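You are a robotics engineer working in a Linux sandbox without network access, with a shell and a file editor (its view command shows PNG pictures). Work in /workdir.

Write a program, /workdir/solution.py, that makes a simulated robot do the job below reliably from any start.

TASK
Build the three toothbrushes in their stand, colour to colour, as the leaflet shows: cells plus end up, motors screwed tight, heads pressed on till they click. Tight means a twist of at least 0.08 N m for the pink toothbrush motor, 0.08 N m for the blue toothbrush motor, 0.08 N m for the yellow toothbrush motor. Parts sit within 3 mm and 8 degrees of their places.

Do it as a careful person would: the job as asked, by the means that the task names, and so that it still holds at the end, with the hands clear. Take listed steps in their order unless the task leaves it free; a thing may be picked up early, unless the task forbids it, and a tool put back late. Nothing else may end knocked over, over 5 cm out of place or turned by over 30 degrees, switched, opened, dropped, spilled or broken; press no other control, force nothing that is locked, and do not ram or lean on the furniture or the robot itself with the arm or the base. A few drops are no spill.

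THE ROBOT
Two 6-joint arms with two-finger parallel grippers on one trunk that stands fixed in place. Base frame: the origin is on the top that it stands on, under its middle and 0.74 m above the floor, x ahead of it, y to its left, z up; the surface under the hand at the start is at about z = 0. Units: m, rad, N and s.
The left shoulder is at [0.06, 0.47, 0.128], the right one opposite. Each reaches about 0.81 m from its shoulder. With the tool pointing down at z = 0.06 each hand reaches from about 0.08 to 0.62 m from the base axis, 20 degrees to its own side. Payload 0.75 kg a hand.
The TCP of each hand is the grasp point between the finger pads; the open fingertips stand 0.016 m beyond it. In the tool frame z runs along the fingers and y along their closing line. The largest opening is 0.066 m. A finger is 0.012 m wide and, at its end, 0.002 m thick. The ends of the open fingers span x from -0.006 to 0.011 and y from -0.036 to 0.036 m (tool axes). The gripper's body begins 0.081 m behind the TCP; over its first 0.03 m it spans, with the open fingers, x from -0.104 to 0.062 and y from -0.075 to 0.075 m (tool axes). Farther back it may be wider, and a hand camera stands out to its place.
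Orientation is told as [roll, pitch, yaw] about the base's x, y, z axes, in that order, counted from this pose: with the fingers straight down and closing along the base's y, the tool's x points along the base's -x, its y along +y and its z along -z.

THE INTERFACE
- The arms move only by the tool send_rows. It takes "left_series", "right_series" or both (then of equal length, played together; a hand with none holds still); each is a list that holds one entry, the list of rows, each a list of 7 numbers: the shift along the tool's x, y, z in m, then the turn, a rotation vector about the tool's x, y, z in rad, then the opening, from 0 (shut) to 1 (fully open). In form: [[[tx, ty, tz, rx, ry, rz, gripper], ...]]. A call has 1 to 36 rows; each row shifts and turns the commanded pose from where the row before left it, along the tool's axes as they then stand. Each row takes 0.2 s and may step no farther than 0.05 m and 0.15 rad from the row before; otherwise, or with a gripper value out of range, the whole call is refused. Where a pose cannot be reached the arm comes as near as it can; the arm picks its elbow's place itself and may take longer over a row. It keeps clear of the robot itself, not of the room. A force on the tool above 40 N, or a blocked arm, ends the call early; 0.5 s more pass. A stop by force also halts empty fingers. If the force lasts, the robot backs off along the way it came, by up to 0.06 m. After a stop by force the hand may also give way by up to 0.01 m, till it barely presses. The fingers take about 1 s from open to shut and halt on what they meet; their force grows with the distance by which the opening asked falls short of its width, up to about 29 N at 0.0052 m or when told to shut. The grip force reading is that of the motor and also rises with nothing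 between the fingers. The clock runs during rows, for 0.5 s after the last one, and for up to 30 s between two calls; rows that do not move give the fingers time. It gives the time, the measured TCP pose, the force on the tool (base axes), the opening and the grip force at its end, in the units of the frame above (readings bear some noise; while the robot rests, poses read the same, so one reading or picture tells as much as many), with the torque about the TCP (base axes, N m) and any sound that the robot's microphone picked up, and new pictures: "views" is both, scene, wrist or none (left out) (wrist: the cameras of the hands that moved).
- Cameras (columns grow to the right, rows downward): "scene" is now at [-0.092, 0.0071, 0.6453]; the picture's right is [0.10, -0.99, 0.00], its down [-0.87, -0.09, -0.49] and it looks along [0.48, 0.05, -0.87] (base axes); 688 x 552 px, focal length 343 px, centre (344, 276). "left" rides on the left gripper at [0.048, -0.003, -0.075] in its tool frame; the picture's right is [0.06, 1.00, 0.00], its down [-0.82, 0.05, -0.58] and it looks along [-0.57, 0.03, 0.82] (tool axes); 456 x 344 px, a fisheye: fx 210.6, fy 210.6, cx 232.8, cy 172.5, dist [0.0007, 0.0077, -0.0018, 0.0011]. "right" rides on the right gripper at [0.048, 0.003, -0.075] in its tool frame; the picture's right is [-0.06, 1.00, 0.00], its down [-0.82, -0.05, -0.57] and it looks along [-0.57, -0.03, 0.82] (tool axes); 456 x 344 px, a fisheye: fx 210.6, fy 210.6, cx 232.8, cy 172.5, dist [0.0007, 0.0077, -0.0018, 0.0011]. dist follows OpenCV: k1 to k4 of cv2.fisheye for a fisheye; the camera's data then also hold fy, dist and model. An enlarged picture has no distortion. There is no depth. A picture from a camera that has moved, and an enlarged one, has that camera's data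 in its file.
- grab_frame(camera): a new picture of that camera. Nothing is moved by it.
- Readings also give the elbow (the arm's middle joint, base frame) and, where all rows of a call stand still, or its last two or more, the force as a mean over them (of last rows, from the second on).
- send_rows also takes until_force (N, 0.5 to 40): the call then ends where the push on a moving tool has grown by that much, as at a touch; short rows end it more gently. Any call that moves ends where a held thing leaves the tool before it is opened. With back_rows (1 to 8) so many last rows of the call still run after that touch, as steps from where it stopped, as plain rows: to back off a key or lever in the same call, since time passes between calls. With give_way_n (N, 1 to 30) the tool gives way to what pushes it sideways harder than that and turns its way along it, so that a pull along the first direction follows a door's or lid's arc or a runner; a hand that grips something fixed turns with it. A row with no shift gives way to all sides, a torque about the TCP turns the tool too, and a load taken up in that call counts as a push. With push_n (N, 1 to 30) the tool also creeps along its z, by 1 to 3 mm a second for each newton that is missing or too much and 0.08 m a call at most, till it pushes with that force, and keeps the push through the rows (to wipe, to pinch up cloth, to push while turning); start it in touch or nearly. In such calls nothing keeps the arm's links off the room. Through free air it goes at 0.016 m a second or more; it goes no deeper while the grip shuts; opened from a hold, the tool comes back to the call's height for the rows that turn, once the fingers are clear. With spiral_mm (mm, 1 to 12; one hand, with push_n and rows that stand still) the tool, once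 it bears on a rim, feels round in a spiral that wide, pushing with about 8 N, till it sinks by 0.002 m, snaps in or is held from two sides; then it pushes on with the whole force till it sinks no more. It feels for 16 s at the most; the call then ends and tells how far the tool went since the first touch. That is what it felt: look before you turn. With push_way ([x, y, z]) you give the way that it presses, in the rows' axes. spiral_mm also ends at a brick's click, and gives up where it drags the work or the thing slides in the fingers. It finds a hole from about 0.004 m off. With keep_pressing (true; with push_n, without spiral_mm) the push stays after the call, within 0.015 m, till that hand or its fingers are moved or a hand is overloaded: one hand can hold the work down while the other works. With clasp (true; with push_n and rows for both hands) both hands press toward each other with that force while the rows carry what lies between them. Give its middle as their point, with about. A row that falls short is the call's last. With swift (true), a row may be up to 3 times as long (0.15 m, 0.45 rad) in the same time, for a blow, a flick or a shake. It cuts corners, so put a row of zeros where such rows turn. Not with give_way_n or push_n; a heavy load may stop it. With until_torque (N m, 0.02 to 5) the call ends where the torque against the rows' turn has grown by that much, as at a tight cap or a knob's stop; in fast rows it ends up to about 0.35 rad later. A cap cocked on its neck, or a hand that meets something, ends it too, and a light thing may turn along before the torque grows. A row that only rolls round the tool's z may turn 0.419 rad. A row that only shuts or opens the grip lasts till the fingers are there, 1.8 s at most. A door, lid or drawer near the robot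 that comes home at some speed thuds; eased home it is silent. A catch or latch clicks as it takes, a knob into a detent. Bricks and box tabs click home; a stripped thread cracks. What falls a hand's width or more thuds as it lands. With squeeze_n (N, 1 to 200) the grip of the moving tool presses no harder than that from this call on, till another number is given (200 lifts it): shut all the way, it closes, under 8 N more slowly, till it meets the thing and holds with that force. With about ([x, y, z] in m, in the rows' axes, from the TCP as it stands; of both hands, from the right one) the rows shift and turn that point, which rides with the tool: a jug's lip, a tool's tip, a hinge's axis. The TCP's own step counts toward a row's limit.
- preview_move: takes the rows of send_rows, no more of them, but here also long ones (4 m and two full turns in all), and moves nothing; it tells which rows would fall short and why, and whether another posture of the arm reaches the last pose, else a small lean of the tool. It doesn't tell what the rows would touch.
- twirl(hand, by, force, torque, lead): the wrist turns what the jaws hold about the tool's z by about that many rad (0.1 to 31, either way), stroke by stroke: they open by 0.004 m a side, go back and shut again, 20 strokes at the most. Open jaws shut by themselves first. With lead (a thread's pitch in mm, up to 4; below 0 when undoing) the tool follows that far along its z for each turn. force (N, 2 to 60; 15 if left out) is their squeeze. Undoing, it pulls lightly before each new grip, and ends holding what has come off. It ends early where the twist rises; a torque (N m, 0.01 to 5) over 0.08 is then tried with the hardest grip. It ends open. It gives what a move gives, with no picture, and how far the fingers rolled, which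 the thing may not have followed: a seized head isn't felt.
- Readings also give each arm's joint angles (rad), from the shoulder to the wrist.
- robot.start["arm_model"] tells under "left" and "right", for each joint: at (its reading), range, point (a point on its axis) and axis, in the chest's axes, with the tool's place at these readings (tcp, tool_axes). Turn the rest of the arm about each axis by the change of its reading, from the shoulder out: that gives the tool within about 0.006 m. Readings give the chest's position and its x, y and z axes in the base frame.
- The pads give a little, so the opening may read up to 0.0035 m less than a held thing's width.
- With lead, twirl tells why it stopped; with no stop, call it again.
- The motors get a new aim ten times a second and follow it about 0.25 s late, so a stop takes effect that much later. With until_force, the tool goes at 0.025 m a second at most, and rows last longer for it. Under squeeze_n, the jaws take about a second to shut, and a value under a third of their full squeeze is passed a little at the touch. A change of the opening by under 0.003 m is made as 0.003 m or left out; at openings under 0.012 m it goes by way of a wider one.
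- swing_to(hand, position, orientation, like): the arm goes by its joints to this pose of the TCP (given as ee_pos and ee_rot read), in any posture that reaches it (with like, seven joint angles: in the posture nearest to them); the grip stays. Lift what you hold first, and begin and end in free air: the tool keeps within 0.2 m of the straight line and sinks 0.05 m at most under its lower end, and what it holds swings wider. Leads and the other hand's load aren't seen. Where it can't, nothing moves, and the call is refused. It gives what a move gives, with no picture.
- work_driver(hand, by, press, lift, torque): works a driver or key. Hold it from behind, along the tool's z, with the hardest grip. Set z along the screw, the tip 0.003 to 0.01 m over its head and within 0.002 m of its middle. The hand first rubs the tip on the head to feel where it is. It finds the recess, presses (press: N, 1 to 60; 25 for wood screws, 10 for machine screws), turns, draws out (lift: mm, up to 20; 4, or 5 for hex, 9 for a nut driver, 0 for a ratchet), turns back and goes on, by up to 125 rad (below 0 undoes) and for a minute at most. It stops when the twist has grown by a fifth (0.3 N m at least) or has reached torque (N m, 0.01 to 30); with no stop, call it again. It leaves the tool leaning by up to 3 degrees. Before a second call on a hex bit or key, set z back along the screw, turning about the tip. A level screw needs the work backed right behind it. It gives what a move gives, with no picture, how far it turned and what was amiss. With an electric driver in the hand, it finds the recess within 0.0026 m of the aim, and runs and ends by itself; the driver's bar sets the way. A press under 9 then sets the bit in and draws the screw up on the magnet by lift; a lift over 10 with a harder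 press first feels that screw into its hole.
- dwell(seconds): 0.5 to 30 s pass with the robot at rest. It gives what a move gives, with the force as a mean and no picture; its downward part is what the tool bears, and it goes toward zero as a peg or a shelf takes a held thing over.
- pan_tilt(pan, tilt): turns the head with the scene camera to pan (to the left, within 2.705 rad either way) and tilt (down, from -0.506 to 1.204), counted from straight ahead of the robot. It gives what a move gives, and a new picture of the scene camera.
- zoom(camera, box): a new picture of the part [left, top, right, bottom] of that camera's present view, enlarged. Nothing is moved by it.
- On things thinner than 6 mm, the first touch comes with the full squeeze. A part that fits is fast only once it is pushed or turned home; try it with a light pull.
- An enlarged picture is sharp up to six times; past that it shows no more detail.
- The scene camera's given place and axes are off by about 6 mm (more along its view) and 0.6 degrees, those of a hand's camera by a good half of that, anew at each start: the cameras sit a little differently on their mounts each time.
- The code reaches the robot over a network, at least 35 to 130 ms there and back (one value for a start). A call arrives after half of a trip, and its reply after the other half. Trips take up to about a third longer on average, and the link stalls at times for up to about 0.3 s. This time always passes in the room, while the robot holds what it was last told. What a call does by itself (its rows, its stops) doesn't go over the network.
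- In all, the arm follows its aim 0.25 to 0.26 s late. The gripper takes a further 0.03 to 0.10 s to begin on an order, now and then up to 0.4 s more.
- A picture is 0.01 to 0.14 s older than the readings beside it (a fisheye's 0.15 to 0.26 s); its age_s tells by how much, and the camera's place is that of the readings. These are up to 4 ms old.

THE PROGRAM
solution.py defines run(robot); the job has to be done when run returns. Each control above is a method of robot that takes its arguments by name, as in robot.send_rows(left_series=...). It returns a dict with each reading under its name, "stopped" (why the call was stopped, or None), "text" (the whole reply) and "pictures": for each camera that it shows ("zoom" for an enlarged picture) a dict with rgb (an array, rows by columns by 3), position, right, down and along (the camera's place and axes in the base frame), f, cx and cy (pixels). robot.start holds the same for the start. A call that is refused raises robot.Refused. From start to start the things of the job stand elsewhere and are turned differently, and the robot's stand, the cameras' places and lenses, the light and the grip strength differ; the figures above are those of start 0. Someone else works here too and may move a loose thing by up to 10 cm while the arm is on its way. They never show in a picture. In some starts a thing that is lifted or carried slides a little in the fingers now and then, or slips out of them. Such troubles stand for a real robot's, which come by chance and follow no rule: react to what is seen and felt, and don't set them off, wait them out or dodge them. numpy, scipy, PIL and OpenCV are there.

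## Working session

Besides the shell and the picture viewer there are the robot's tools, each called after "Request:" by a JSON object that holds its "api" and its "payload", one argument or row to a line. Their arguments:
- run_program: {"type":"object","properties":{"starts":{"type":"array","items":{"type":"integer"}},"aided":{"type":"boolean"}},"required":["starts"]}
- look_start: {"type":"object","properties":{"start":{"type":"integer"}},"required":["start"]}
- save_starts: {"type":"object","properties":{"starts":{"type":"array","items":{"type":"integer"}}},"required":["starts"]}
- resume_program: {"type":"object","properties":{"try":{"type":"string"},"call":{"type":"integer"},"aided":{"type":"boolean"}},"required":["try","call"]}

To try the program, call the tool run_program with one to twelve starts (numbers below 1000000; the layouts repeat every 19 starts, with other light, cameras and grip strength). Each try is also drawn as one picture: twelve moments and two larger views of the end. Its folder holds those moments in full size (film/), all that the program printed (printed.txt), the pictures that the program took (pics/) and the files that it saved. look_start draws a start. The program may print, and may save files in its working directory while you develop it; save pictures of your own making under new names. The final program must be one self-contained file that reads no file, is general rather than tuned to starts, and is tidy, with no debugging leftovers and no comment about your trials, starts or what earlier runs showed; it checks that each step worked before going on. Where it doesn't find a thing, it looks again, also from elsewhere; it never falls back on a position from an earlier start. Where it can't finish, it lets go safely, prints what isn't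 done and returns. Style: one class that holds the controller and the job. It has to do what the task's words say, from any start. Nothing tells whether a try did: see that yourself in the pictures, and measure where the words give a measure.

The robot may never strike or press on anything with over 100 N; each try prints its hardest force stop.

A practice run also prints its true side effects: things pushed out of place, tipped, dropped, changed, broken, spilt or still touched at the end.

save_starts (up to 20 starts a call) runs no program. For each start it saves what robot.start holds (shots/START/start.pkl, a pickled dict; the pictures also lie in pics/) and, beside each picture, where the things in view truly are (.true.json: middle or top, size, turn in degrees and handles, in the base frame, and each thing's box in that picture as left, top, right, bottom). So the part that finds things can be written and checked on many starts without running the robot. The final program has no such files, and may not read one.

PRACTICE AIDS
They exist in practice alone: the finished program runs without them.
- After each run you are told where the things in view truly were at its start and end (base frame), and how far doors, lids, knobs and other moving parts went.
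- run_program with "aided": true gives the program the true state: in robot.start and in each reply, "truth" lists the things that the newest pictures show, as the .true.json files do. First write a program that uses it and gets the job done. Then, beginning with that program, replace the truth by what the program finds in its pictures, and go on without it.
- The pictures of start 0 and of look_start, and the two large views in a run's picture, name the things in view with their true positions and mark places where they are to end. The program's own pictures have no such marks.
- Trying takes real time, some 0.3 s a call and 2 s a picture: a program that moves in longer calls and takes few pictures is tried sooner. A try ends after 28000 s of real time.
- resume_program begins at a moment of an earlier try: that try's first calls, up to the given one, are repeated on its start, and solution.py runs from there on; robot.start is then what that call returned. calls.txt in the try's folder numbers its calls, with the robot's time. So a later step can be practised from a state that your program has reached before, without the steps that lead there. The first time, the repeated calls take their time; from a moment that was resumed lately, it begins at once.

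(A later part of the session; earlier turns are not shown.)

Request:
{"api": "run_program", "payload": {
  "starts": [26,27,29,33,35,20,23,24,25,30,32,36],
  "aided": true
}}

```text
start 26: the program ran to its end; ended at 1239 s after 663 calls; force stops 0; side effects: none; picture: runs/029_start26/film.png
truly, at the start (base frame, m): pink toothbrush handle middle [0.241, 0.211, 0.049], turned -90.0 degrees; toothbrush dry cell middle [0.089, 0.138, 0.039], turned 124.0 degrees; pink name ring middle [0.099, -0.137, 0.018], turned -179.0 degrees; blue toothbrush handle middle [0.298, 0.344, 0.035], turned -50.0 degrees; toothbrush dry cell middle [0.174, 0.24, 0.039], turned 149.0 degrees; blue name ring middle [0.125, -0.24, 0.018], turned -166.0 degrees; yellow toothbrush handle middle [0.241, 0.155, 0.049], turned -90.0 degrees; toothbrush dry cell middle [0.073, 0.262, 0.025], turned 108.0 degrees; yellow name ring middle [0.293, -0.238, 0.004], turned -25.0 degrees; pink toothbrush motor middle [0.229, -0.253, 0.026], turned 165.0 degrees; pink bristled brush head middle [0.179, -0.171, 0.052], turned -90.0 degrees; blue toothbrush motor middle [0.254, -0.055, 0.027], turned 145.0 degrees; blue bristled brush head middle [0.179, -0.227, 0.052], turned -90.0 degrees; yellow toothbrush motor middle [0.239, -0.144, 0.027], turned -111.0 degrees; yellow bristled brush head middle [0.179, -0.115, 0.052], turned -90.0 degrees; toothbrush leaflet middle [0.395, 0.037, 0.133], turned -91.0 degrees
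truly, at the end (base frame, m): pink toothbrush handle middle [0.181, 0.082, 0.061], turned -92.0 degrees; pink name ring middle [0.18, 0.081, 0.151], turned -163.0 degrees; blue toothbrush handle middle [0.181, 0.02, 0.061], turned -93.0 degrees; blue name ring middle [0.181, 0.019, 0.151], turned -129.0 degrees; yellow toothbrush handle middle [0.181, -0.042, 0.061], turned -90.0 degrees; yellow name ring middle [0.181, -0.042, 0.151], turned 52.0 degrees; pink toothbrush motor middle [0.181, 0.082, 0.128], turned -146.0 degrees; pink bristled brush head middle [0.179, 0.082, 0.193], turned -92.0 degrees; blue toothbrush motor middle [0.181, 0.02, 0.128], turned 151.0 degrees; blue bristled brush head middle [0.179, 0.02, 0.193], turned -88.0 degrees; yellow toothbrush motor middle [0.181, -0.042, 0.128], turned -5.0 degrees; yellow bristled brush head middle [0.179, -0.042, 0.193], turned -90.0 degrees; small yellow t-shirt middle [0.299, -0.401, 0.032], its own corners (two of the hem, then the upper outer ends) [[0.22, -0.405, 0.001], [0.292, -0.397, 0.001], [0.348, -0.499, 0.001], [0.244, -0.324, 0.001]], the middle of its top edge [0.383, -0.423, 0.005], 20% lying open; toothbrush leaflet middle [0.395, 0.037, 0.133], turned -91.0 degrees; stone toothbrush stand middle [0.181, 0.02, 0.032], turned -90.0 degrees; toothbrush parts board middle [0.181, 0.02, 0.014], turned -90.0 degrees
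All three toothbrushes are built.
t=1239

start 27: the program ran to its end; ended at 1251 s after 751 calls; force stops 0; side effects: none; picture: runs/029_start27/film.png
truly, at the start (base frame, m): pink toothbrush handle middle [0.196, 0.182, 0.049], turned -106.0 degrees; toothbrush dry cell middle [0.06, -0.158, 0.007], turned -84.0 degrees; pink name ring middle [0.035, -0.202, 0.004], turned -115.0 degrees; blue toothbrush handle middle [0.312, 0.222, 0.035], turned 23.0 degrees; toothbrush dry cell middle [0.187, 0.136, 0.039], turned -27.0 degrees; blue name ring middle [0.172, -0.308, 0.018], turned 166.0 degrees; yellow toothbrush handle middle [0.245, -0.026, 0.049], turned 95.0 degrees; toothbrush dry cell middle [0.13, 0.262, 0.025], turned -128.0 degrees; yellow name ring middle [0.074, -0.267, 0.008], turned -90.0 degrees; pink toothbrush motor middle [0.251, -0.337, 0.012], turned -96.0 degrees; pink bristled brush head middle [0.179, -0.221, 0.052], turned -90.0 degrees; blue toothbrush motor middle [0.241, -0.165, 0.055], turned -90.0 degrees; blue bristled brush head middle [0.179, -0.277, 0.052], turned -90.0 degrees; yellow toothbrush motor middle [0.241, -0.221, 0.055], turned -90.0 degrees; yellow bristled brush head middle [0.179, -0.165, 0.052], turned -90.0 degrees; toothbrush leaflet middle [0.391, -0.03, 0.133], turned -90.0 degrees
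truly, at the end (base frame, m): pink toothbrush handle middle [0.181, 0.032, 0.061], turned -93.0 degrees; pink name ring middle [0.181, 0.032, 0.151], turned 177.0 degrees; blue toothbrush handle middle [0.181, -0.03, 0.061], turned 88.0 degrees; blue name ring middle [0.181, -0.03, 0.151], turned 166.0 degrees; yellow toothbrush handle middle [0.181, -0.092, 0.061], turned 88.0 degrees; yellow name ring middle [0.181, -0.092, 0.151], turned 98.0 degrees; pink toothbrush motor middle [0.181, 0.032, 0.128], turned 8.0 degrees; pink bristled brush head middle [0.179, 0.032, 0.193], turned -92.0 degrees; blue toothbrush motor middle [0.181, -0.03, 0.128], turned 120.0 degrees; blue bristled brush head middle [0.179, -0.03, 0.193], turned -93.0 degrees; yellow toothbrush motor middle [0.181, -0.092, 0.128], turned 118.0 degrees; yellow bristled brush head middle [0.179, -0.092, 0.193], turned -92.0 degrees; small yellow t-shirt middle [0.299, -0.451, 0.032], its own corners (two of the hem, then the upper outer ends) [[0.22, -0.455, 0.001], [0.292, -0.447, 0.001], [0.348, -0.549, 0.001], [0.244, -0.374, 0.001]], the middle of its top edge [0.383, -0.473, 0.005], 20% lying open; toothbrush leaflet middle [0.391, -0.03, 0.133], turned -90.0 degrees; stone toothbrush stand middle [0.181, -0.03, 0.032], turned -90.0 degrees; toothbrush parts board middle [0.181, -0.03, 0.014], turned -90.0 degrees
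Trouble: the yellow ring is not where it was
Trouble: no ring is found within reach
Trouble: no ring is found within reach
All three toothbrushes are built.
t=1252

start 29: the program ran to its end; ended at 1277 s after 764 calls; force stops 0; side effects: none; picture: runs/029_start29/film.png
truly, at the start (base frame, m): pink toothbrush handle middle [0.241, 0.161, 0.049], turned -90.0 degrees; toothbrush dry cell middle [0.124, 0.128, 0.039], turned 86.0 degrees; pink name ring middle [0.055, 0.11, 0.004], turned 103.0 degrees; blue toothbrush handle middle [0.309, 0.243, 0.035], turned -176.0 degrees; toothbrush dry cell middle [0.151, 0.161, 0.039], turned -90.0 degrees; blue name ring middle [0.178, -0.324, 0.004], turned 0.0 degrees; yellow toothbrush handle middle [0.241, 0.01, 0.049], turned 50.0 degrees; toothbrush dry cell middle [0.173, 0.203, 0.039], turned 102.0 degrees; yellow name ring middle [0.093, -0.3, 0.018], turned -178.0 degrees; pink toothbrush motor middle [0.017, -0.25, 0.012], turned 18.0 degrees; pink bristled brush head middle [0.179, -0.221, 0.052], turned -90.0 degrees; blue toothbrush motor middle [0.238, -0.055, 0.027], turned -128.0 degrees; blue bristled brush head middle [0.179, -0.277, 0.052], turned -90.0 degrees; yellow toothbrush motor middle [0.247, -0.127, 0.027], turned -153.0 degrees; yellow bristled brush head middle [0.179, -0.165, 0.052], turned -90.0 degrees; toothbrush leaflet middle [0.391, -0.03, 0.133], turned -90.0 degrees
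truly, at the end (base frame, m): pink toothbrush handle middle [0.181, 0.033, 0.061], turned -93.0 degrees; pink name ring middle [0.181, 0.033, 0.151], turned 167.0 degrees; blue toothbrush handle middle [0.181, -0.03, 0.061], turned 87.0 degrees; blue name ring middle [0.181, -0.03, 0.151], turned -17.0 degrees; yellow toothbrush handle middle [0.181, -0.091, 0.061], turned 88.0 degrees; yellow name ring middle [0.181, -0.091, 0.151], turned 172.0 degrees; pink toothbrush motor middle [0.181, 0.033, 0.128], turned 91.0 degrees; pink bristled brush head middle [0.179, 0.033, 0.193], turned -92.0 degrees; blue toothbrush motor middle [0.181, -0.03, 0.128], turned 151.0 degrees; blue bristled brush head middle [0.179, -0.03, 0.193], turned -92.0 degrees; yellow toothbrush motor middle [0.181, -0.091, 0.128], turned 51.0 degrees; yellow bristled brush head middle [0.179, -0.091, 0.193], turned -90.0 degrees; small yellow t-shirt middle [0.299, -0.451, 0.032], its own corners (two of the hem, then the upper outer ends) [[0.22, -0.455, 0.001], [0.292, -0.447, 0.001], [0.348, -0.549, 0.001], [0.244, -0.374, 0.001]], the middle of its top edge [0.383, -0.473, 0.005], 20% lying open; toothbrush leaflet middle [0.391, -0.03, 0.133], turned -90.0 degrees; stone toothbrush stand middle [0.181, -0.03, 0.032], turned -90.0 degrees; toothbrush parts board middle [0.181, -0.03, 0.014], turned -90.0 degrees
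Trouble: no ring is found within reach
Trouble: no ring is found within reach
All three toothbrushes are built.
t=1276

start 33: the program ran to its end; ended at 1228 s after 668 calls; force stops 0; side effects: none; picture: runs/029_start33/film.png
truly, at the start (base frame, m): pink toothbrush handle middle [0.248, -0.012, 0.049], turned -31.0 degrees; toothbrush dry cell middle [0.098, 0.062, 0.039], turned 85.0 degrees; pink name ring middle [0.112, 0.097, 0.018], turned -175.0 degrees; blue toothbrush handle middle [0.264, 0.335, 0.012], turned 162.0 degrees; toothbrush dry cell middle [0.184, 0.14, 0.039], turned -67.0 degrees; blue name ring middle [0.169, -0.324, 0.004], turned -118.0 degrees; yellow toothbrush handle middle [0.262, 0.133, 0.049], turned 121.0 degrees; toothbrush dry cell middle [0.097, 0.173, 0.039], turned -50.0 degrees; yellow name ring middle [0.09, -0.269, 0.018], turned -38.0 degrees; pink toothbrush motor middle [0.331, -0.312, 0.012], turned 168.0 degrees; pink bristled brush head middle [0.179, -0.221, 0.052], turned -90.0 degrees; blue toothbrush motor middle [0.241, -0.165, 0.055], turned -90.0 degrees; blue bristled brush head middle [0.179, -0.277, 0.052], turned -90.0 degrees; yellow toothbrush motor middle [0.263, -0.213, 0.027], turned -102.0 degrees; yellow bristled brush head middle [0.179, -0.165, 0.052], turned -90.0 degrees; toothbrush leaflet middle [0.396, -0.013, 0.133], turned -91.0 degrees
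truly, at the end (base frame, m): pink toothbrush handle middle [0.181, 0.032, 0.061], turned -92.0 degrees; pink name ring middle [0.181, 0.032, 0.151], turned -68.0 degrees; blue toothbrush handle middle [0.181, -0.03, 0.061], turned -93.0 degrees; blue name ring middle [0.18, -0.03, 0.151], turned -134.0 degrees; yellow toothbrush handle middle [0.181, -0.092, 0.061], turned 88.0 degrees; yellow name ring middle [0.181, -0.091, 0.151], turned -34.0 degrees; pink toothbrush motor middle [0.181, 0.032, 0.128], turned -4.0 degrees; pink bristled brush head middle [0.179, 0.032, 0.193], turned -91.0 degrees; blue toothbrush motor middle [0.181, -0.03, 0.128], turned 146.0 degrees; blue bristled brush head middle [0.179, -0.03, 0.193], turned -91.0 degrees; yellow toothbrush motor middle [0.181, -0.092, 0.128], turned 28.0 degrees; yellow bristled brush head middle [0.179, -0.091, 0.193], turned -90.0 degrees; small yellow t-shirt middle [0.299, -0.451, 0.032], its own corners (two of the hem, then the upper outer ends) [[0.22, -0.455, 0.001], [0.292, -0.447, 0.001], [0.348, -0.549, 0.001], [0.244, -0.374, 0.001]], the middle of its top edge [0.383, -0.473, 0.005], 20% lying open; toothbrush leaflet middle [0.396, -0.013, 0.133], turned -91.0 degrees; stone toothbrush stand middle [0.181, -0.03, 0.032], turned -90.0 degrees; toothbrush parts board middle [0.181, -0.03, 0.014], turned -90.0 degrees
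All three toothbrushes are built.
t=1228

start 35: the program ran to its end; ended at 1192 s after 646 calls; force stops 0; side effects: none; picture: runs/029_start35/film.png
truly, at the start (base frame, m): pink toothbrush handle middle [0.244, 0.025, 0.049], turned -25.0 degrees; toothbrush dry cell middle [0.1, -0.027, 0.039], turned -94.0 degrees; pink name ring middle [0.116, 0.093, 0.018], turned 83.0 degrees; blue toothbrush handle middle [0.253, 0.295, 0.035], turned 172.0 degrees; toothbrush dry cell middle [0.139, 0.188, 0.039], turned -91.0 degrees; blue name ring middle [0.121, -0.221, 0.018], turned -90.0 degrees; yellow toothbrush handle middle [0.212, 0.103, 0.049], turned 1.0 degrees; toothbrush dry cell middle [0.088, 0.208, 0.039], turned -8.0 degrees; yellow name ring middle [0.143, -0.285, 0.018], turned -145.0 degrees; pink toothbrush motor middle [0.359, -0.266, 0.013], turned -177.0 degrees; pink bristled brush head middle [0.179, -0.221, 0.052], turned -90.0 degrees; blue toothbrush motor middle [0.249, -0.113, 0.026], turned 4.0 degrees; blue bristled brush head middle [0.179, -0.277, 0.052], turned -90.0 degrees; yellow toothbrush motor middle [0.241, -0.221, 0.055], turned -90.0 degrees; yellow bristled brush head middle [0.179, -0.165, 0.052], turned -90.0 degrees; toothbrush leaflet middle [0.391, 0.005, 0.133], turned -91.0 degrees
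truly, at the end (base frame, m): pink toothbrush handle middle [0.181, 0.032, 0.061], turned -93.0 degrees; pink name ring middle [0.181, 0.032, 0.151], turned -155.0 degrees; blue toothbrush handle middle [0.181, -0.03, 0.061], turned 87.0 degrees; yellow toothbrush handle middle [0.181, -0.092, 0.061], turned -92.0 degrees; pink toothbrush motor middle [0.181, 0.032, 0.128], turned 137.0 degrees; pink bristled brush head middle [0.179, 0.032, 0.193], turned -92.0 degrees; blue toothbrush motor middle [0.181, -0.03, 0.128], turned 7.0 degrees; blue bristled brush head middle [0.179, -0.03, 0.193], turned -92.0 degrees; yellow toothbrush motor middle [0.181, -0.092, 0.128], turned 123.0 degrees; yellow bristled brush head middle [0.179, -0.092, 0.193], turned -92.0 degrees; small yellow t-shirt middle [0.299, -0.448, 0.03], its own corners (two of the hem, then the upper outer ends) [[0.22, -0.455, 0.001], [0.292, -0.447, 0.001], [0.348, -0.549, 0.001], [0.244, -0.374, 0.001]], the middle of its top edge [0.383, -0.473, 0.005], 20% lying open; stone toothbrush stand middle [0.181, -0.03, 0.032], turned -90.0 degrees; toothbrush leaflet middle [0.391, 0.005, 0.133], turned -91.0 degrees; toothbrush parts board middle [0.181, -0.03, 0.014], turned -90.0 degrees
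All three toothbrushes are built.
t=1192

start 20: the program ran to its end; ended at 1559 s after 839 calls; force stops 0; side effects: none; picture: runs/029_start20/film.png
truly, at the start (base frame, m): pink toothbrush handle middle [0.241, 0.261, 0.049], turned -90.0 degrees; toothbrush dry cell middle [0.055, 0.106, 0.007], turned -89.0 degrees; pink name ring middle [0.092, -0.008, 0.018], turned 31.0 degrees; blue toothbrush handle middle [0.327, 0.315, 0.035], turned 68.0 degrees; toothbrush dry cell middle [0.173, 0.268, 0.039], turned 22.0 degrees; blue name ring middle [0.133, -0.154, 0.018], turned -77.0 degrees; yellow toothbrush handle middle [0.24, 0.148, 0.049], turned 15.0 degrees; toothbrush dry cell middle [0.163, 0.38, 0.007], turned 1.0 degrees; yellow name ring middle [0.286, -0.168, 0.004], turned -109.0 degrees; pink toothbrush motor middle [0.261, -0.222, 0.021], turned -137.0 degrees; pink bristled brush head middle [0.179, -0.121, 0.052], turned -90.0 degrees; blue toothbrush motor middle [0.251, -0.023, 0.027], turned -151.0 degrees; blue bristled brush head middle [0.179, -0.177, 0.052], turned -90.0 degrees; yellow toothbrush motor middle [0.265, 0.028, 0.027], turned -144.0 degrees; yellow bristled brush head middle [0.179, -0.065, 0.052], turned -90.0 degrees; toothbrush leaflet middle [0.391, 0.07, 0.133], turned -90.0 degrees
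truly, at the end (base frame, m): pink toothbrush handle middle [0.181, 0.132, 0.061], turned -93.0 degrees; pink name ring middle [0.181, 0.131, 0.151], turned 0.0 degrees; blue toothbrush handle middle [0.181, 0.07, 0.061], turned -92.0 degrees; blue name ring middle [0.181, 0.07, 0.151], turned 9.0 degrees; yellow toothbrush handle middle [0.181, 0.008, 0.061], turned 88.0 degrees; yellow name ring middle [0.18, 0.008, 0.151], turned 145.0 degrees; pink toothbrush motor middle [0.181, 0.132, 0.128], turned 108.0 degrees; pink bristled brush head middle [0.179, 0.132, 0.193], turned -91.0 degrees; blue toothbrush motor middle [0.181, 0.07, 0.128], turned -33.0 degrees; blue bristled brush head middle [0.179, 0.07, 0.193], turned -92.0 degrees; yellow toothbrush motor middle [0.181, 0.008, 0.128], turned 128.0 degrees; yellow bristled brush head middle [0.179, 0.008, 0.193], turned -91.0 degrees; small yellow t-shirt middle [0.299, -0.351, 0.032], its own corners (two of the hem, then the upper outer ends) [[0.22, -0.355, 0.001], [0.292, -0.347, 0.001], [0.348, -0.449, 0.001], [0.244, -0.274, 0.001]], the middle of its top edge [0.383, -0.373, 0.005], 20% lying open; toothbrush leaflet middle [0.391, 0.07, 0.133], turned -90.0 degrees; stone toothbrush stand middle [0.181, 0.07, 0.032], turned -90.0 degrees; toothbrush parts board middle [0.181, 0.07, 0.014], turned -90.0 degrees
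Trouble: the left arm falls short of its aim
All three toothbrushes are built.
t=1559

start 23: the program ran to its end; ended at 1178 s after 688 calls; force stops 0; side effects: none; picture: runs/029_start23/film.png
truly, at the start (base frame, m): pink toothbrush handle middle [0.241, 0.161, 0.049], turned -90.0 degrees; toothbrush dry cell middle [0.103, 0.03, 0.039], turned 127.0 degrees; pink name ring middle [0.091, -0.082, 0.018], turned -74.0 degrees; blue toothbrush handle middle [0.305, 0.253, 0.035], turned 41.0 degrees; toothbrush dry cell middle [0.218, 0.227, 0.039], turned -157.0 degrees; blue name ring middle [0.092, -0.221, 0.018], turned 130.0 degrees; yellow toothbrush handle middle [0.256, -0.031, 0.049], turned -35.0 degrees; toothbrush dry cell middle [0.098, 0.262, 0.025], turned 70.0 degrees; yellow name ring middle [0.143, -0.245, 0.018], turned -74.0 degrees; pink toothbrush motor middle [0.038, -0.272, 0.012], turned 38.0 degrees; pink bristled brush head middle [0.179, -0.221, 0.052], turned -90.0 degrees; blue toothbrush motor middle [0.241, -0.165, 0.055], turned -90.0 degrees; blue bristled brush head middle [0.179, -0.277, 0.052], turned -90.0 degrees; yellow toothbrush motor middle [0.255, -0.239, 0.027], turned -149.0 degrees; yellow bristled brush head middle [0.179, -0.165, 0.052], turned -90.0 degrees; toothbrush leaflet middle [0.391, -0.03, 0.133], turned -90.0 degrees
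truly, at the end (base frame, m): pink toothbrush handle middle [0.182, 0.032, 0.061], turned -91.0 degrees; pink name ring middle [0.182, 0.032, 0.151], turned -1.0 degrees; blue toothbrush handle middle [0.181, -0.03, 0.061], turned -92.0 degrees; blue name ring middle [0.181, -0.03, 0.151], turned 114.0 degrees; yellow toothbrush handle middle [0.181, -0.092, 0.061], turned -92.0 degrees; yellow name ring middle [0.182, -0.092, 0.151], turned 170.0 degrees; pink toothbrush motor middle [0.182, 0.032, 0.128], turned 88.0 degrees; pink bristled brush head middle [0.18, 0.032, 0.193], turned -90.0 degrees; blue toothbrush motor middle [0.181, -0.03, 0.128], turned 118.0 degrees; blue bristled brush head middle [0.179, -0.03, 0.193], turned -92.0 degrees; yellow toothbrush motor middle [0.181, -0.092, 0.128], turned 24.0 degrees; yellow bristled brush head middle [0.179, -0.092, 0.193], turned -89.0 degrees; small yellow t-shirt middle [0.299, -0.451, 0.032], its own corners (two of the hem, then the upper outer ends) [[0.22, -0.455, 0.001], [0.292, -0.447, 0.001], [0.348, -0.549, 0.001], [0.244, -0.374, 0.001]], the middle of its top edge [0.383, -0.473, 0.005], 20% lying open; toothbrush leaflet middle [0.391, -0.03, 0.133], turned -90.0 degrees; stone toothbrush stand middle [0.181, -0.03, 0.032], turned -90.0 degrees; toothbrush parts board middle [0.181, -0.03, 0.014], turned -90.0 degrees
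All three toothbrushes are built.
t=1178

start 24: the program ran to its end; ended at 1342 s after 723 calls; force stops 0; side effects: none; picture: runs/029_start24/film.png
truly, at the start (base frame, m): pink toothbrush handle middle [0.243, 0.055, 0.049], turned -180.0 degrees; toothbrush dry cell middle [0.089, -0.114, 0.039], turned -177.0 degrees; pink name ring middle [0.058, -0.123, 0.004], turned -145.0 degrees; blue toothbrush handle middle [0.341, 0.228, 0.035], turned -18.0 degrees; toothbrush dry cell middle [0.186, 0.166, 0.039], turned 57.0 degrees; blue name ring middle [0.076, -0.27, 0.004], turned 25.0 degrees; yellow toothbrush handle middle [0.241, 0.105, 0.049], turned -90.0 degrees; toothbrush dry cell middle [0.114, 0.231, 0.039], turned -69.0 degrees; yellow name ring middle [0.117, -0.257, 0.018], turned 101.0 degrees; pink toothbrush motor middle [0.096, -0.215, 0.027], turned -159.0 degrees; pink bristled brush head middle [0.179, -0.221, 0.052], turned -90.0 degrees; blue toothbrush motor middle [0.213, -0.169, 0.026], turned 172.0 degrees; blue bristled brush head middle [0.179, -0.277, 0.052], turned -90.0 degrees; yellow toothbrush motor middle [0.241, -0.221, 0.055], turned -90.0 degrees; yellow bristled brush head middle [0.179, -0.165, 0.052], turned -90.0 degrees; toothbrush leaflet middle [0.391, -0.03, 0.133], turned -90.0 degrees
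truly, at the end (base frame, m): pink toothbrush handle middle [0.181, 0.032, 0.061], turned 88.0 degrees; pink name ring middle [0.181, 0.032, 0.151], turned 63.0 degrees; blue toothbrush handle middle [0.181, -0.03, 0.061], turned 87.0 degrees; toothbrush dry cell middle [0.186, 0.166, 0.039], turned 57.0 degrees; blue name ring middle [0.182, -0.03, 0.151], turned -145.0 degrees; yellow toothbrush handle middle [0.181, -0.092, 0.061], turned -93.0 degrees; yellow name ring middle [0.182, -0.092, 0.152], turned 59.0 degrees; pink toothbrush motor middle [0.181, 0.032, 0.128], turned 123.0 degrees; pink bristled brush head middle [0.179, 0.032, 0.193], turned -92.0 degrees; blue toothbrush motor middle [0.181, -0.03, 0.128], turned 54.0 degrees; blue bristled brush head middle [0.179, -0.03, 0.193], turned -92.0 degrees; yellow toothbrush motor middle [0.181, -0.092, 0.129], turned -62.0 degrees; yellow bristled brush head middle [0.179, -0.092, 0.194], turned -90.0 degrees; small yellow t-shirt middle [0.299, -0.451, 0.032], its own corners (two of the hem, then the upper outer ends) [[0.22, -0.455, 0.001], [0.292, -0.447, 0.001], [0.348, -0.549, 0.001], [0.244, -0.374, 0.001]], the middle of its top edge [0.383, -0.473, 0.005], 20% lying open; toothbrush leaflet middle [0.391, -0.03, 0.133], turned -90.0 degrees; stone toothbrush stand middle [0.181, -0.03, 0.032], turned -90.0 degrees
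Trouble: the right arm was stopped: stopped in row 5 (right hand): the held thing left the tool; the commanded pose is now the measured one
All three toothbrushes are built.
t=1342

start 25: the program ran to its end; ended at 1381 s after 767 calls; force stops 0; side effects: none; picture: runs/029_start25/film.png
truly, at the start (base frame, m): pink toothbrush handle middle [0.203, 0.177, 0.049], turned 17.0 degrees; toothbrush dry cell middle [0.127, 0.006, 0.039], turned 165.0 degrees; pink name ring middle [0.072, -0.014, 0.008], turned -98.0 degrees; blue toothbrush handle middle [0.298, 0.213, 0.035], turned 10.0 degrees; toothbrush dry cell middle [0.077, 0.169, 0.025], turned -3.0 degrees; blue name ring middle [0.073, -0.224, 0.004], turned 86.0 degrees; yellow toothbrush handle middle [0.208, 0.094, 0.049], turned 51.0 degrees; toothbrush dry cell middle [0.168, 0.248, 0.039], turned 39.0 degrees; yellow name ring middle [0.066, -0.276, 0.004], turned 146.0 degrees; pink toothbrush motor middle [0.241, -0.277, 0.055], turned -90.0 degrees; pink bristled brush head middle [0.179, -0.221, 0.052], turned -90.0 degrees; blue toothbrush motor middle [0.23, -0.066, 0.027], turned 167.0 degrees; blue bristled brush head middle [0.179, -0.277, 0.052], turned -90.0 degrees; yellow toothbrush motor middle [0.214, -0.218, 0.026], turned 147.0 degrees; yellow bristled brush head middle [0.179, -0.165, 0.052], turned -90.0 degrees; toothbrush leaflet middle [0.391, -0.057, 0.133], turned -90.0 degrees
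truly, at the end (base frame, m): pink toothbrush handle middle [0.181, 0.032, 0.061], turned 89.0 degrees; pink name ring middle [0.072, -0.014, 0.008], turned -98.0 degrees; blue toothbrush handle middle [0.181, -0.03, 0.061], turned -93.0 degrees; blue name ring middle [0.181, -0.029, 0.151], turned 33.0 degrees; yellow toothbrush handle middle [0.181, -0.092, 0.061], turned 88.0 degrees; yellow name ring middle [0.181, -0.092, 0.151], turned 43.0 degrees; pink toothbrush motor middle [0.181, 0.032, 0.128], turned 27.0 degrees; pink bristled brush head middle [0.179, -0.221, 0.052], turned -90.0 degrees; blue toothbrush motor middle [0.181, -0.03, 0.128], turned 67.0 degrees; blue bristled brush head middle [0.179, -0.277, 0.052], turned -90.0 degrees; yellow toothbrush motor middle [0.181, -0.092, 0.128], turned 58.0 degrees; yellow bristled brush head middle [0.179, -0.165, 0.052], turned -90.0 degrees; small yellow t-shirt middle [0.299, -0.451, 0.032], its own corners (two of the hem, then the upper outer ends) [[0.22, -0.455, 0.001], [0.292, -0.447, 0.001], [0.348, -0.549, 0.001], [0.244, -0.374, 0.001]], the middle of its top edge [0.383, -0.473, 0.005], 20% lying open; toothbrush leaflet middle [0.391, -0.057, 0.133], turned -90.0 degrees; stone toothbrush stand middle [0.181, -0.03, 0.032], turned -90.0 degrees; toothbrush parts board middle [0.181, -0.03, 0.014], turned -90.0 degrees
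Trouble: no ring is found within reach
Trouble: no ring is found within reach
Trouble: no ring is found within reach
Trouble: no ring is found within reach
~~~~~^^^^^^^^^^^^^^
  File "/workdir/v/built.py", line 1940, in attempt
    action()
    ~~~~~~^^
  File "solution.py", line 11, in advance
    if s.t>1900 or s.__dict__.get('nt',0)>3: raise EOFError('dev cap')
                                             ^^^^^^^^^^^^^^^^^^^^^^^^^
EOFError: dev cap

t=1381

start 30: the program ran to its end; ended at 1283 s after 697 calls; force stops 0; side effects: none; picture: runs/029_start30/film.png
truly, at the start (base frame, m): pink toothbrush handle middle [0.247, 0.026, 0.049], turned -114.0 degrees; toothbrush dry cell middle [0.057, -0.042, 0.007], turned -83.0 degrees; pink name ring middle [0.021, -0.198, 0.004], turned 73.0 degrees; blue toothbrush handle middle [0.247, 0.305, 0.012], turned -1.0 degrees; toothbrush dry cell middle [0.151, 0.161, 0.039], turned -90.0 degrees; blue name ring middle [0.303, -0.298, 0.004], turned -71.0 degrees; yellow toothbrush handle middle [0.203, 0.17, 0.049], turned 15.0 degrees; toothbrush dry cell middle [0.18, 0.228, 0.039], turned 154.0 degrees; yellow name ring middle [0.156, -0.319, 0.004], turned -29.0 degrees; pink toothbrush motor middle [0.241, -0.277, 0.055], turned -90.0 degrees; pink bristled brush head middle [0.179, -0.221, 0.052], turned -90.0 degrees; blue toothbrush motor middle [0.264, -0.053, 0.027], turned -89.0 degrees; blue bristled brush head middle [0.179, -0.277, 0.052], turned -90.0 degrees; yellow toothbrush motor middle [0.241, -0.221, 0.055], turned -90.0 degrees; yellow bristled brush head middle [0.179, -0.165, 0.052], turned -90.0 degrees; toothbrush leaflet middle [0.395, -0.042, 0.133],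 turned -90.0 degrees
truly, at the end (base frame, m): pink toothbrush handle middle [0.181, 0.033, 0.061], turned -91.0 degrees; pink name ring middle [0.181, 0.033, 0.151], turned 70.0 degrees; blue toothbrush handle middle [0.181, -0.03, 0.061], turned 88.0 degrees; blue name ring middle [0.181, -0.029, 0.151], turned 167.0 degrees; yellow toothbrush handle middle [0.181, -0.092, 0.061], turned -92.0 degrees; yellow name ring middle [0.156, -0.319, 0.004], turned -29.0 degrees; pink toothbrush motor middle [0.181, 0.033, 0.128], turned -152.0 degrees; pink bristled brush head middle [0.179, -0.221, 0.052], turned -90.0 degrees; blue toothbrush motor middle [0.181, -0.03, 0.128], turned 125.0 degrees; blue bristled brush head middle [0.179, -0.277, 0.052], turned -90.0 degrees; yellow toothbrush motor middle [0.181, -0.092, 0.128], turned 121.0 degrees; yellow bristled brush head middle [0.179, -0.165, 0.052], turned -90.0 degrees; small yellow t-shirt middle [0.299, -0.451, 0.032], its own corners (two of the hem, then the upper outer ends) [[0.22, -0.455, 0.001], [0.292, -0.447, 0.001], [0.348, -0.549, 0.001], [0.244, -0.374, 0.001]], the middle of its top edge [0.383, -0.473, 0.005], 20% lying open; toothbrush leaflet middle [0.395, -0.042, 0.133], turned -90.0 degrees; stone toothbrush stand middle [0.181, -0.03, 0.032], turned -90.0 degrees; toothbrush parts board middle [0.181, -0.03, 0.014], turned -90.0 degrees
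Trouble: the left arm falls short of its aim
Trouble: no ring is found within reach
Trouble: no ring is found within reach
Trouble: no ring is found within reach
~~~~~^^^^^^^^^^^^^^
  File "/workdir/v/built.py", line 1940, in attempt
    action()
    ~~~~~~^^
  File "solution.py", line 11, in advance
    if s.t>1900 or s.__dict__.get('nt',0)>3: raise EOFError('dev cap')
                                             ^^^^^^^^^^^^^^^^^^^^^^^^^
EOFError: dev cap

t=1283

start 32: the program ran to its end; ended at 1157 s after 598 calls; force stops 0; side effects: none; picture: runs/029_start32/film.png
truly, at the start (base frame, m): pink toothbrush handle middle [0.313, 0.107, 0.049], turned 84.0 degrees; toothbrush dry cell middle [0.177, 0.133, 0.039], turned -41.0 degrees; pink name ring middle [0.148, 0.031, 0.018], turned 130.0 degrees; blue toothbrush handle middle [0.365, 0.318, 0.035], turned -12.0 degrees; toothbrush dry cell middle [0.208, 0.229, 0.039], turned 150.0 degrees; blue name ring middle [0.193, -0.191, 0.018], turned -95.0 degrees; yellow toothbrush handle middle [0.244, 0.198, 0.049], turned -113.0 degrees; toothbrush dry cell middle [0.109, 0.256, 0.007], turned 87.0 degrees; yellow name ring middle [0.228, -0.272, 0.004], turned 104.0 degrees; pink toothbrush motor middle [0.307, -0.255, 0.026], turned 76.0 degrees; pink bristled brush head middle [0.229, -0.171, 0.052], turned -90.0 degrees; blue toothbrush motor middle [0.265, -0.159, 0.026], turned -179.0 degrees; blue bristled brush head middle [0.229, -0.227, 0.052], turned -90.0 degrees; yellow toothbrush motor middle [0.313, -0.063, 0.026], turned -144.0 degrees; yellow bristled brush head middle [0.229, -0.115, 0.052], turned -90.0 degrees; toothbrush leaflet middle [0.441, 0.02, 0.133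], turned -90.0 degrees
truly, at the end (base frame, m): pink toothbrush handle middle [0.231, 0.082, 0.061], turned 87.0 degrees; pink name ring middle [0.231, 0.081, 0.151], turned -127.0 degrees; blue toothbrush handle middle [0.231, 0.02, 0.061], turned -93.0 degrees; blue name ring middle [0.231, 0.02, 0.151], turned -92.0 degrees; yellow toothbrush handle middle [0.231, -0.042, 0.061], turned -92.0 degrees; yellow name ring middle [0.231, -0.042, 0.151], turned 87.0 degrees; pink toothbrush motor middle [0.231, 0.082, 0.128], turned 97.0 degrees; pink bristled brush head middle [0.229, 0.082, 0.193], turned -98.0 degrees; blue toothbrush motor middle [0.231, 0.02, 0.128], turned 95.0 degrees; blue bristled brush head middle [0.229, 0.02, 0.193], turned -93.0 degrees; yellow toothbrush motor middle [0.231, -0.042, 0.128], turned 30.0 degrees; yellow bristled brush head middle [0.229, -0.042, 0.193], turned -91.0 degrees; small yellow t-shirt middle [0.349, -0.401, 0.032], its own corners (two of the hem, then the upper outer ends) [[0.27, -0.405, 0.001], [0.342, -0.397, 0.001], [0.398, -0.499, 0.001], [0.294, -0.324, 0.001]], the middle of its top edge [0.433, -0.423, 0.005], 20% lying open; stone toothbrush stand middle [0.231, 0.02, 0.032], turned -90.0 degrees; toothbrush leaflet middle [0.441, 0.02, 0.133], turned -90.0 degrees; toothbrush parts board middle [0.231, 0.02, 0.014], turned -90.0 degrees
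All three toothbrushes are built.
t=1156

start 36: the program ran to its end; ended at 1262 s after 753 calls; force stops 0; side effects: none; picture: runs/029_start36/film.png
truly, at the start (base frame, m): pink toothbrush handle middle [0.246, 0.057, 0.049], turned -97.0 degrees; toothbrush dry cell middle [0.123, 0.004, 0.039], turned -13.0 degrees; pink name ring middle [0.024, -0.184, 0.004], turned 65.0 degrees; blue toothbrush handle middle [0.29, 0.259, 0.035], turned 139.0 degrees; toothbrush dry cell middle [0.179, 0.131, 0.039], turned -56.0 degrees; blue name ring middle [0.097, -0.236, 0.018], turned -22.0 degrees; yellow toothbrush handle middle [0.204, 0.186, 0.049], turned 143.0 degrees; toothbrush dry cell middle [0.137, 0.186, 0.039], turned 93.0 degrees; yellow name ring middle [0.29, -0.296, 0.008], turned -83.0 degrees; pink toothbrush motor middle [0.271, -0.33, 0.011], turned -118.0 degrees; pink bristled brush head middle [0.179, -0.221, 0.052], turned -90.0 degrees; blue toothbrush motor middle [0.241, -0.073, 0.027], turned 146.0 degrees; blue bristled brush head middle [0.179, -0.277, 0.052], turned -90.0 degrees; yellow toothbrush motor middle [0.245, -0.143, 0.026], turned -108.0 degrees; yellow bristled brush head middle [0.179, -0.165, 0.052], turned -90.0 degrees; toothbrush leaflet middle [0.391, -0.03, 0.133], turned -90.0 degrees
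truly, at the end (base frame, m): pink toothbrush handle middle [0.181, 0.032, 0.061], turned -92.0 degrees; pink name ring middle [0.181, 0.032, 0.151], turned 143.0 degrees; blue toothbrush handle middle [0.181, -0.03, 0.061], turned 87.0 degrees; blue name ring middle [0.181, -0.03, 0.151], turned -20.0 degrees; yellow toothbrush handle middle [0.181, -0.092, 0.061], turned 88.0 degrees; yellow name ring middle [0.181, -0.092, 0.151], turned -143.0 degrees; pink toothbrush motor middle [0.181, 0.032, 0.128], turned 88.0 degrees; pink bristled brush head middle [0.179, 0.032, 0.193], turned -92.0 degrees; blue toothbrush motor middle [0.181, -0.03, 0.128], turned 155.0 degrees; blue bristled brush head middle [0.179, -0.03, 0.193], turned -92.0 degrees; yellow toothbrush motor middle [0.181, -0.092, 0.128], turned -3.0 degrees; yellow bristled brush head middle [0.179, -0.091, 0.193], turned -90.0 degrees; small yellow t-shirt middle [0.299, -0.451, 0.032], its own corners (two of the hem, then the upper outer ends) [[0.22, -0.455, 0.001], [0.292, -0.447, 0.001], [0.348, -0.549, 0.001], [0.244, -0.374, 0.001]], the middle of its top edge [0.383, -0.473, 0.005], 20% lying open; toothbrush leaflet middle [0.391, -0.03, 0.133], turned -90.0 degrees; stone toothbrush stand middle [0.181, -0.03, 0.032], turned -90.0 degrees; toothbrush parts board middle [0.181, -0.03, 0.014], turned -90.0 degrees
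All three toothbrushes are built.
t=1262
```

```bash
cd /workdir; ls; wc -l src/*.py; cat dev/full.py; cat dev/core.py
```

```text
dev
mont.py
pics
runs
shots
solution.py
src
start0
v
   176 src/a_geometry.py
   129 src/b_things.py
   185 src/c_vision.py
   153 src/d_arm.py
   393 src/e_plan.py
   187 src/f_search.py
   365 src/g_control.py
   244 src/h_handling.py
   130 src/i_job.py
  1962 total
import sys; sys.path.insert(0,'/workdir/dev')
from harness import *
import traceback
class E(Dev):
    def prepare(s):
        if s.t<0.01: super().prepare()
        else: s.skip=True
    def survey(s):
        if not s.__dict__.pop('skip',False): super().survey()
    def advance(s):
        if s.t>1900 or s.__dict__.get('nt',0)>3: raise EOFError('dev cap')
        super().advance()
    def clear_hands(s):
        s.nt=s.__dict__.get('nt',0)+1; super().clear_hands()
    def go(s): s.build()
def run(robot):
    b=make(E,robot)
    try: b.go()
    except Exception: print(traceback.format_exc()[-300:])
    print(f't={b.t:.0f}')
"""dev access to the pieces in src/"""
import glob,sys,os
sys.path.insert(0,'/workdir/dev')
_dir=os.environ.get('SRC','/workdir/src')
_src=''.join(open(f).read() for f in sorted(glob.glob(_dir+'/[a-z]_*.py')))
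_built='/workdir/v/built.py' if _dir=='/workdir/src' else _dir+'/built.py'
open(_built,'w').write(_src)
exec(compile(_src,_built,'exec'))
np.set_printoptions(precision=2,suppress=True,linewidth=200)
def drawfit(view,shapes,pose,scale=2,im=None,covers=(),colour=(0,255,0),spacing=2):
    if im is None: im=cv2.resize((np.clip(view.rgb,0,1)**0.8*255).astype(np.uint8)[...,::-1],None,fx=scale,fy=scale,interpolation=cv2.INTER_CUBIC).copy()
    rows=outline(view,shapes,pose,covers,spacing)
    for p in (project(view,apply(pose,rows[:,:3]))+0.5)*scale: 
        x,y=int(p[0]),int(p[1])
        if 0<=x<im.shape[1] and 0<=y<im.shape[0]: im[y,x]=colour; im[y,max(x-1,0)]=colour
    return im
def pics(run):
    from lib import load
    L=load(run); fs=sorted(glob.glob(run+'/pics/*.png')); nums=sorted({f.split('/')[-1][:3] for f in fs if '_' in f})
    E=[e for e in L if e[3]['pictures']]
    return L,[(e,{c:f'{run}/pics/{n}_{c}.png' for c in e[3]['pictures']}) for e,n in zip(E,nums)]
```

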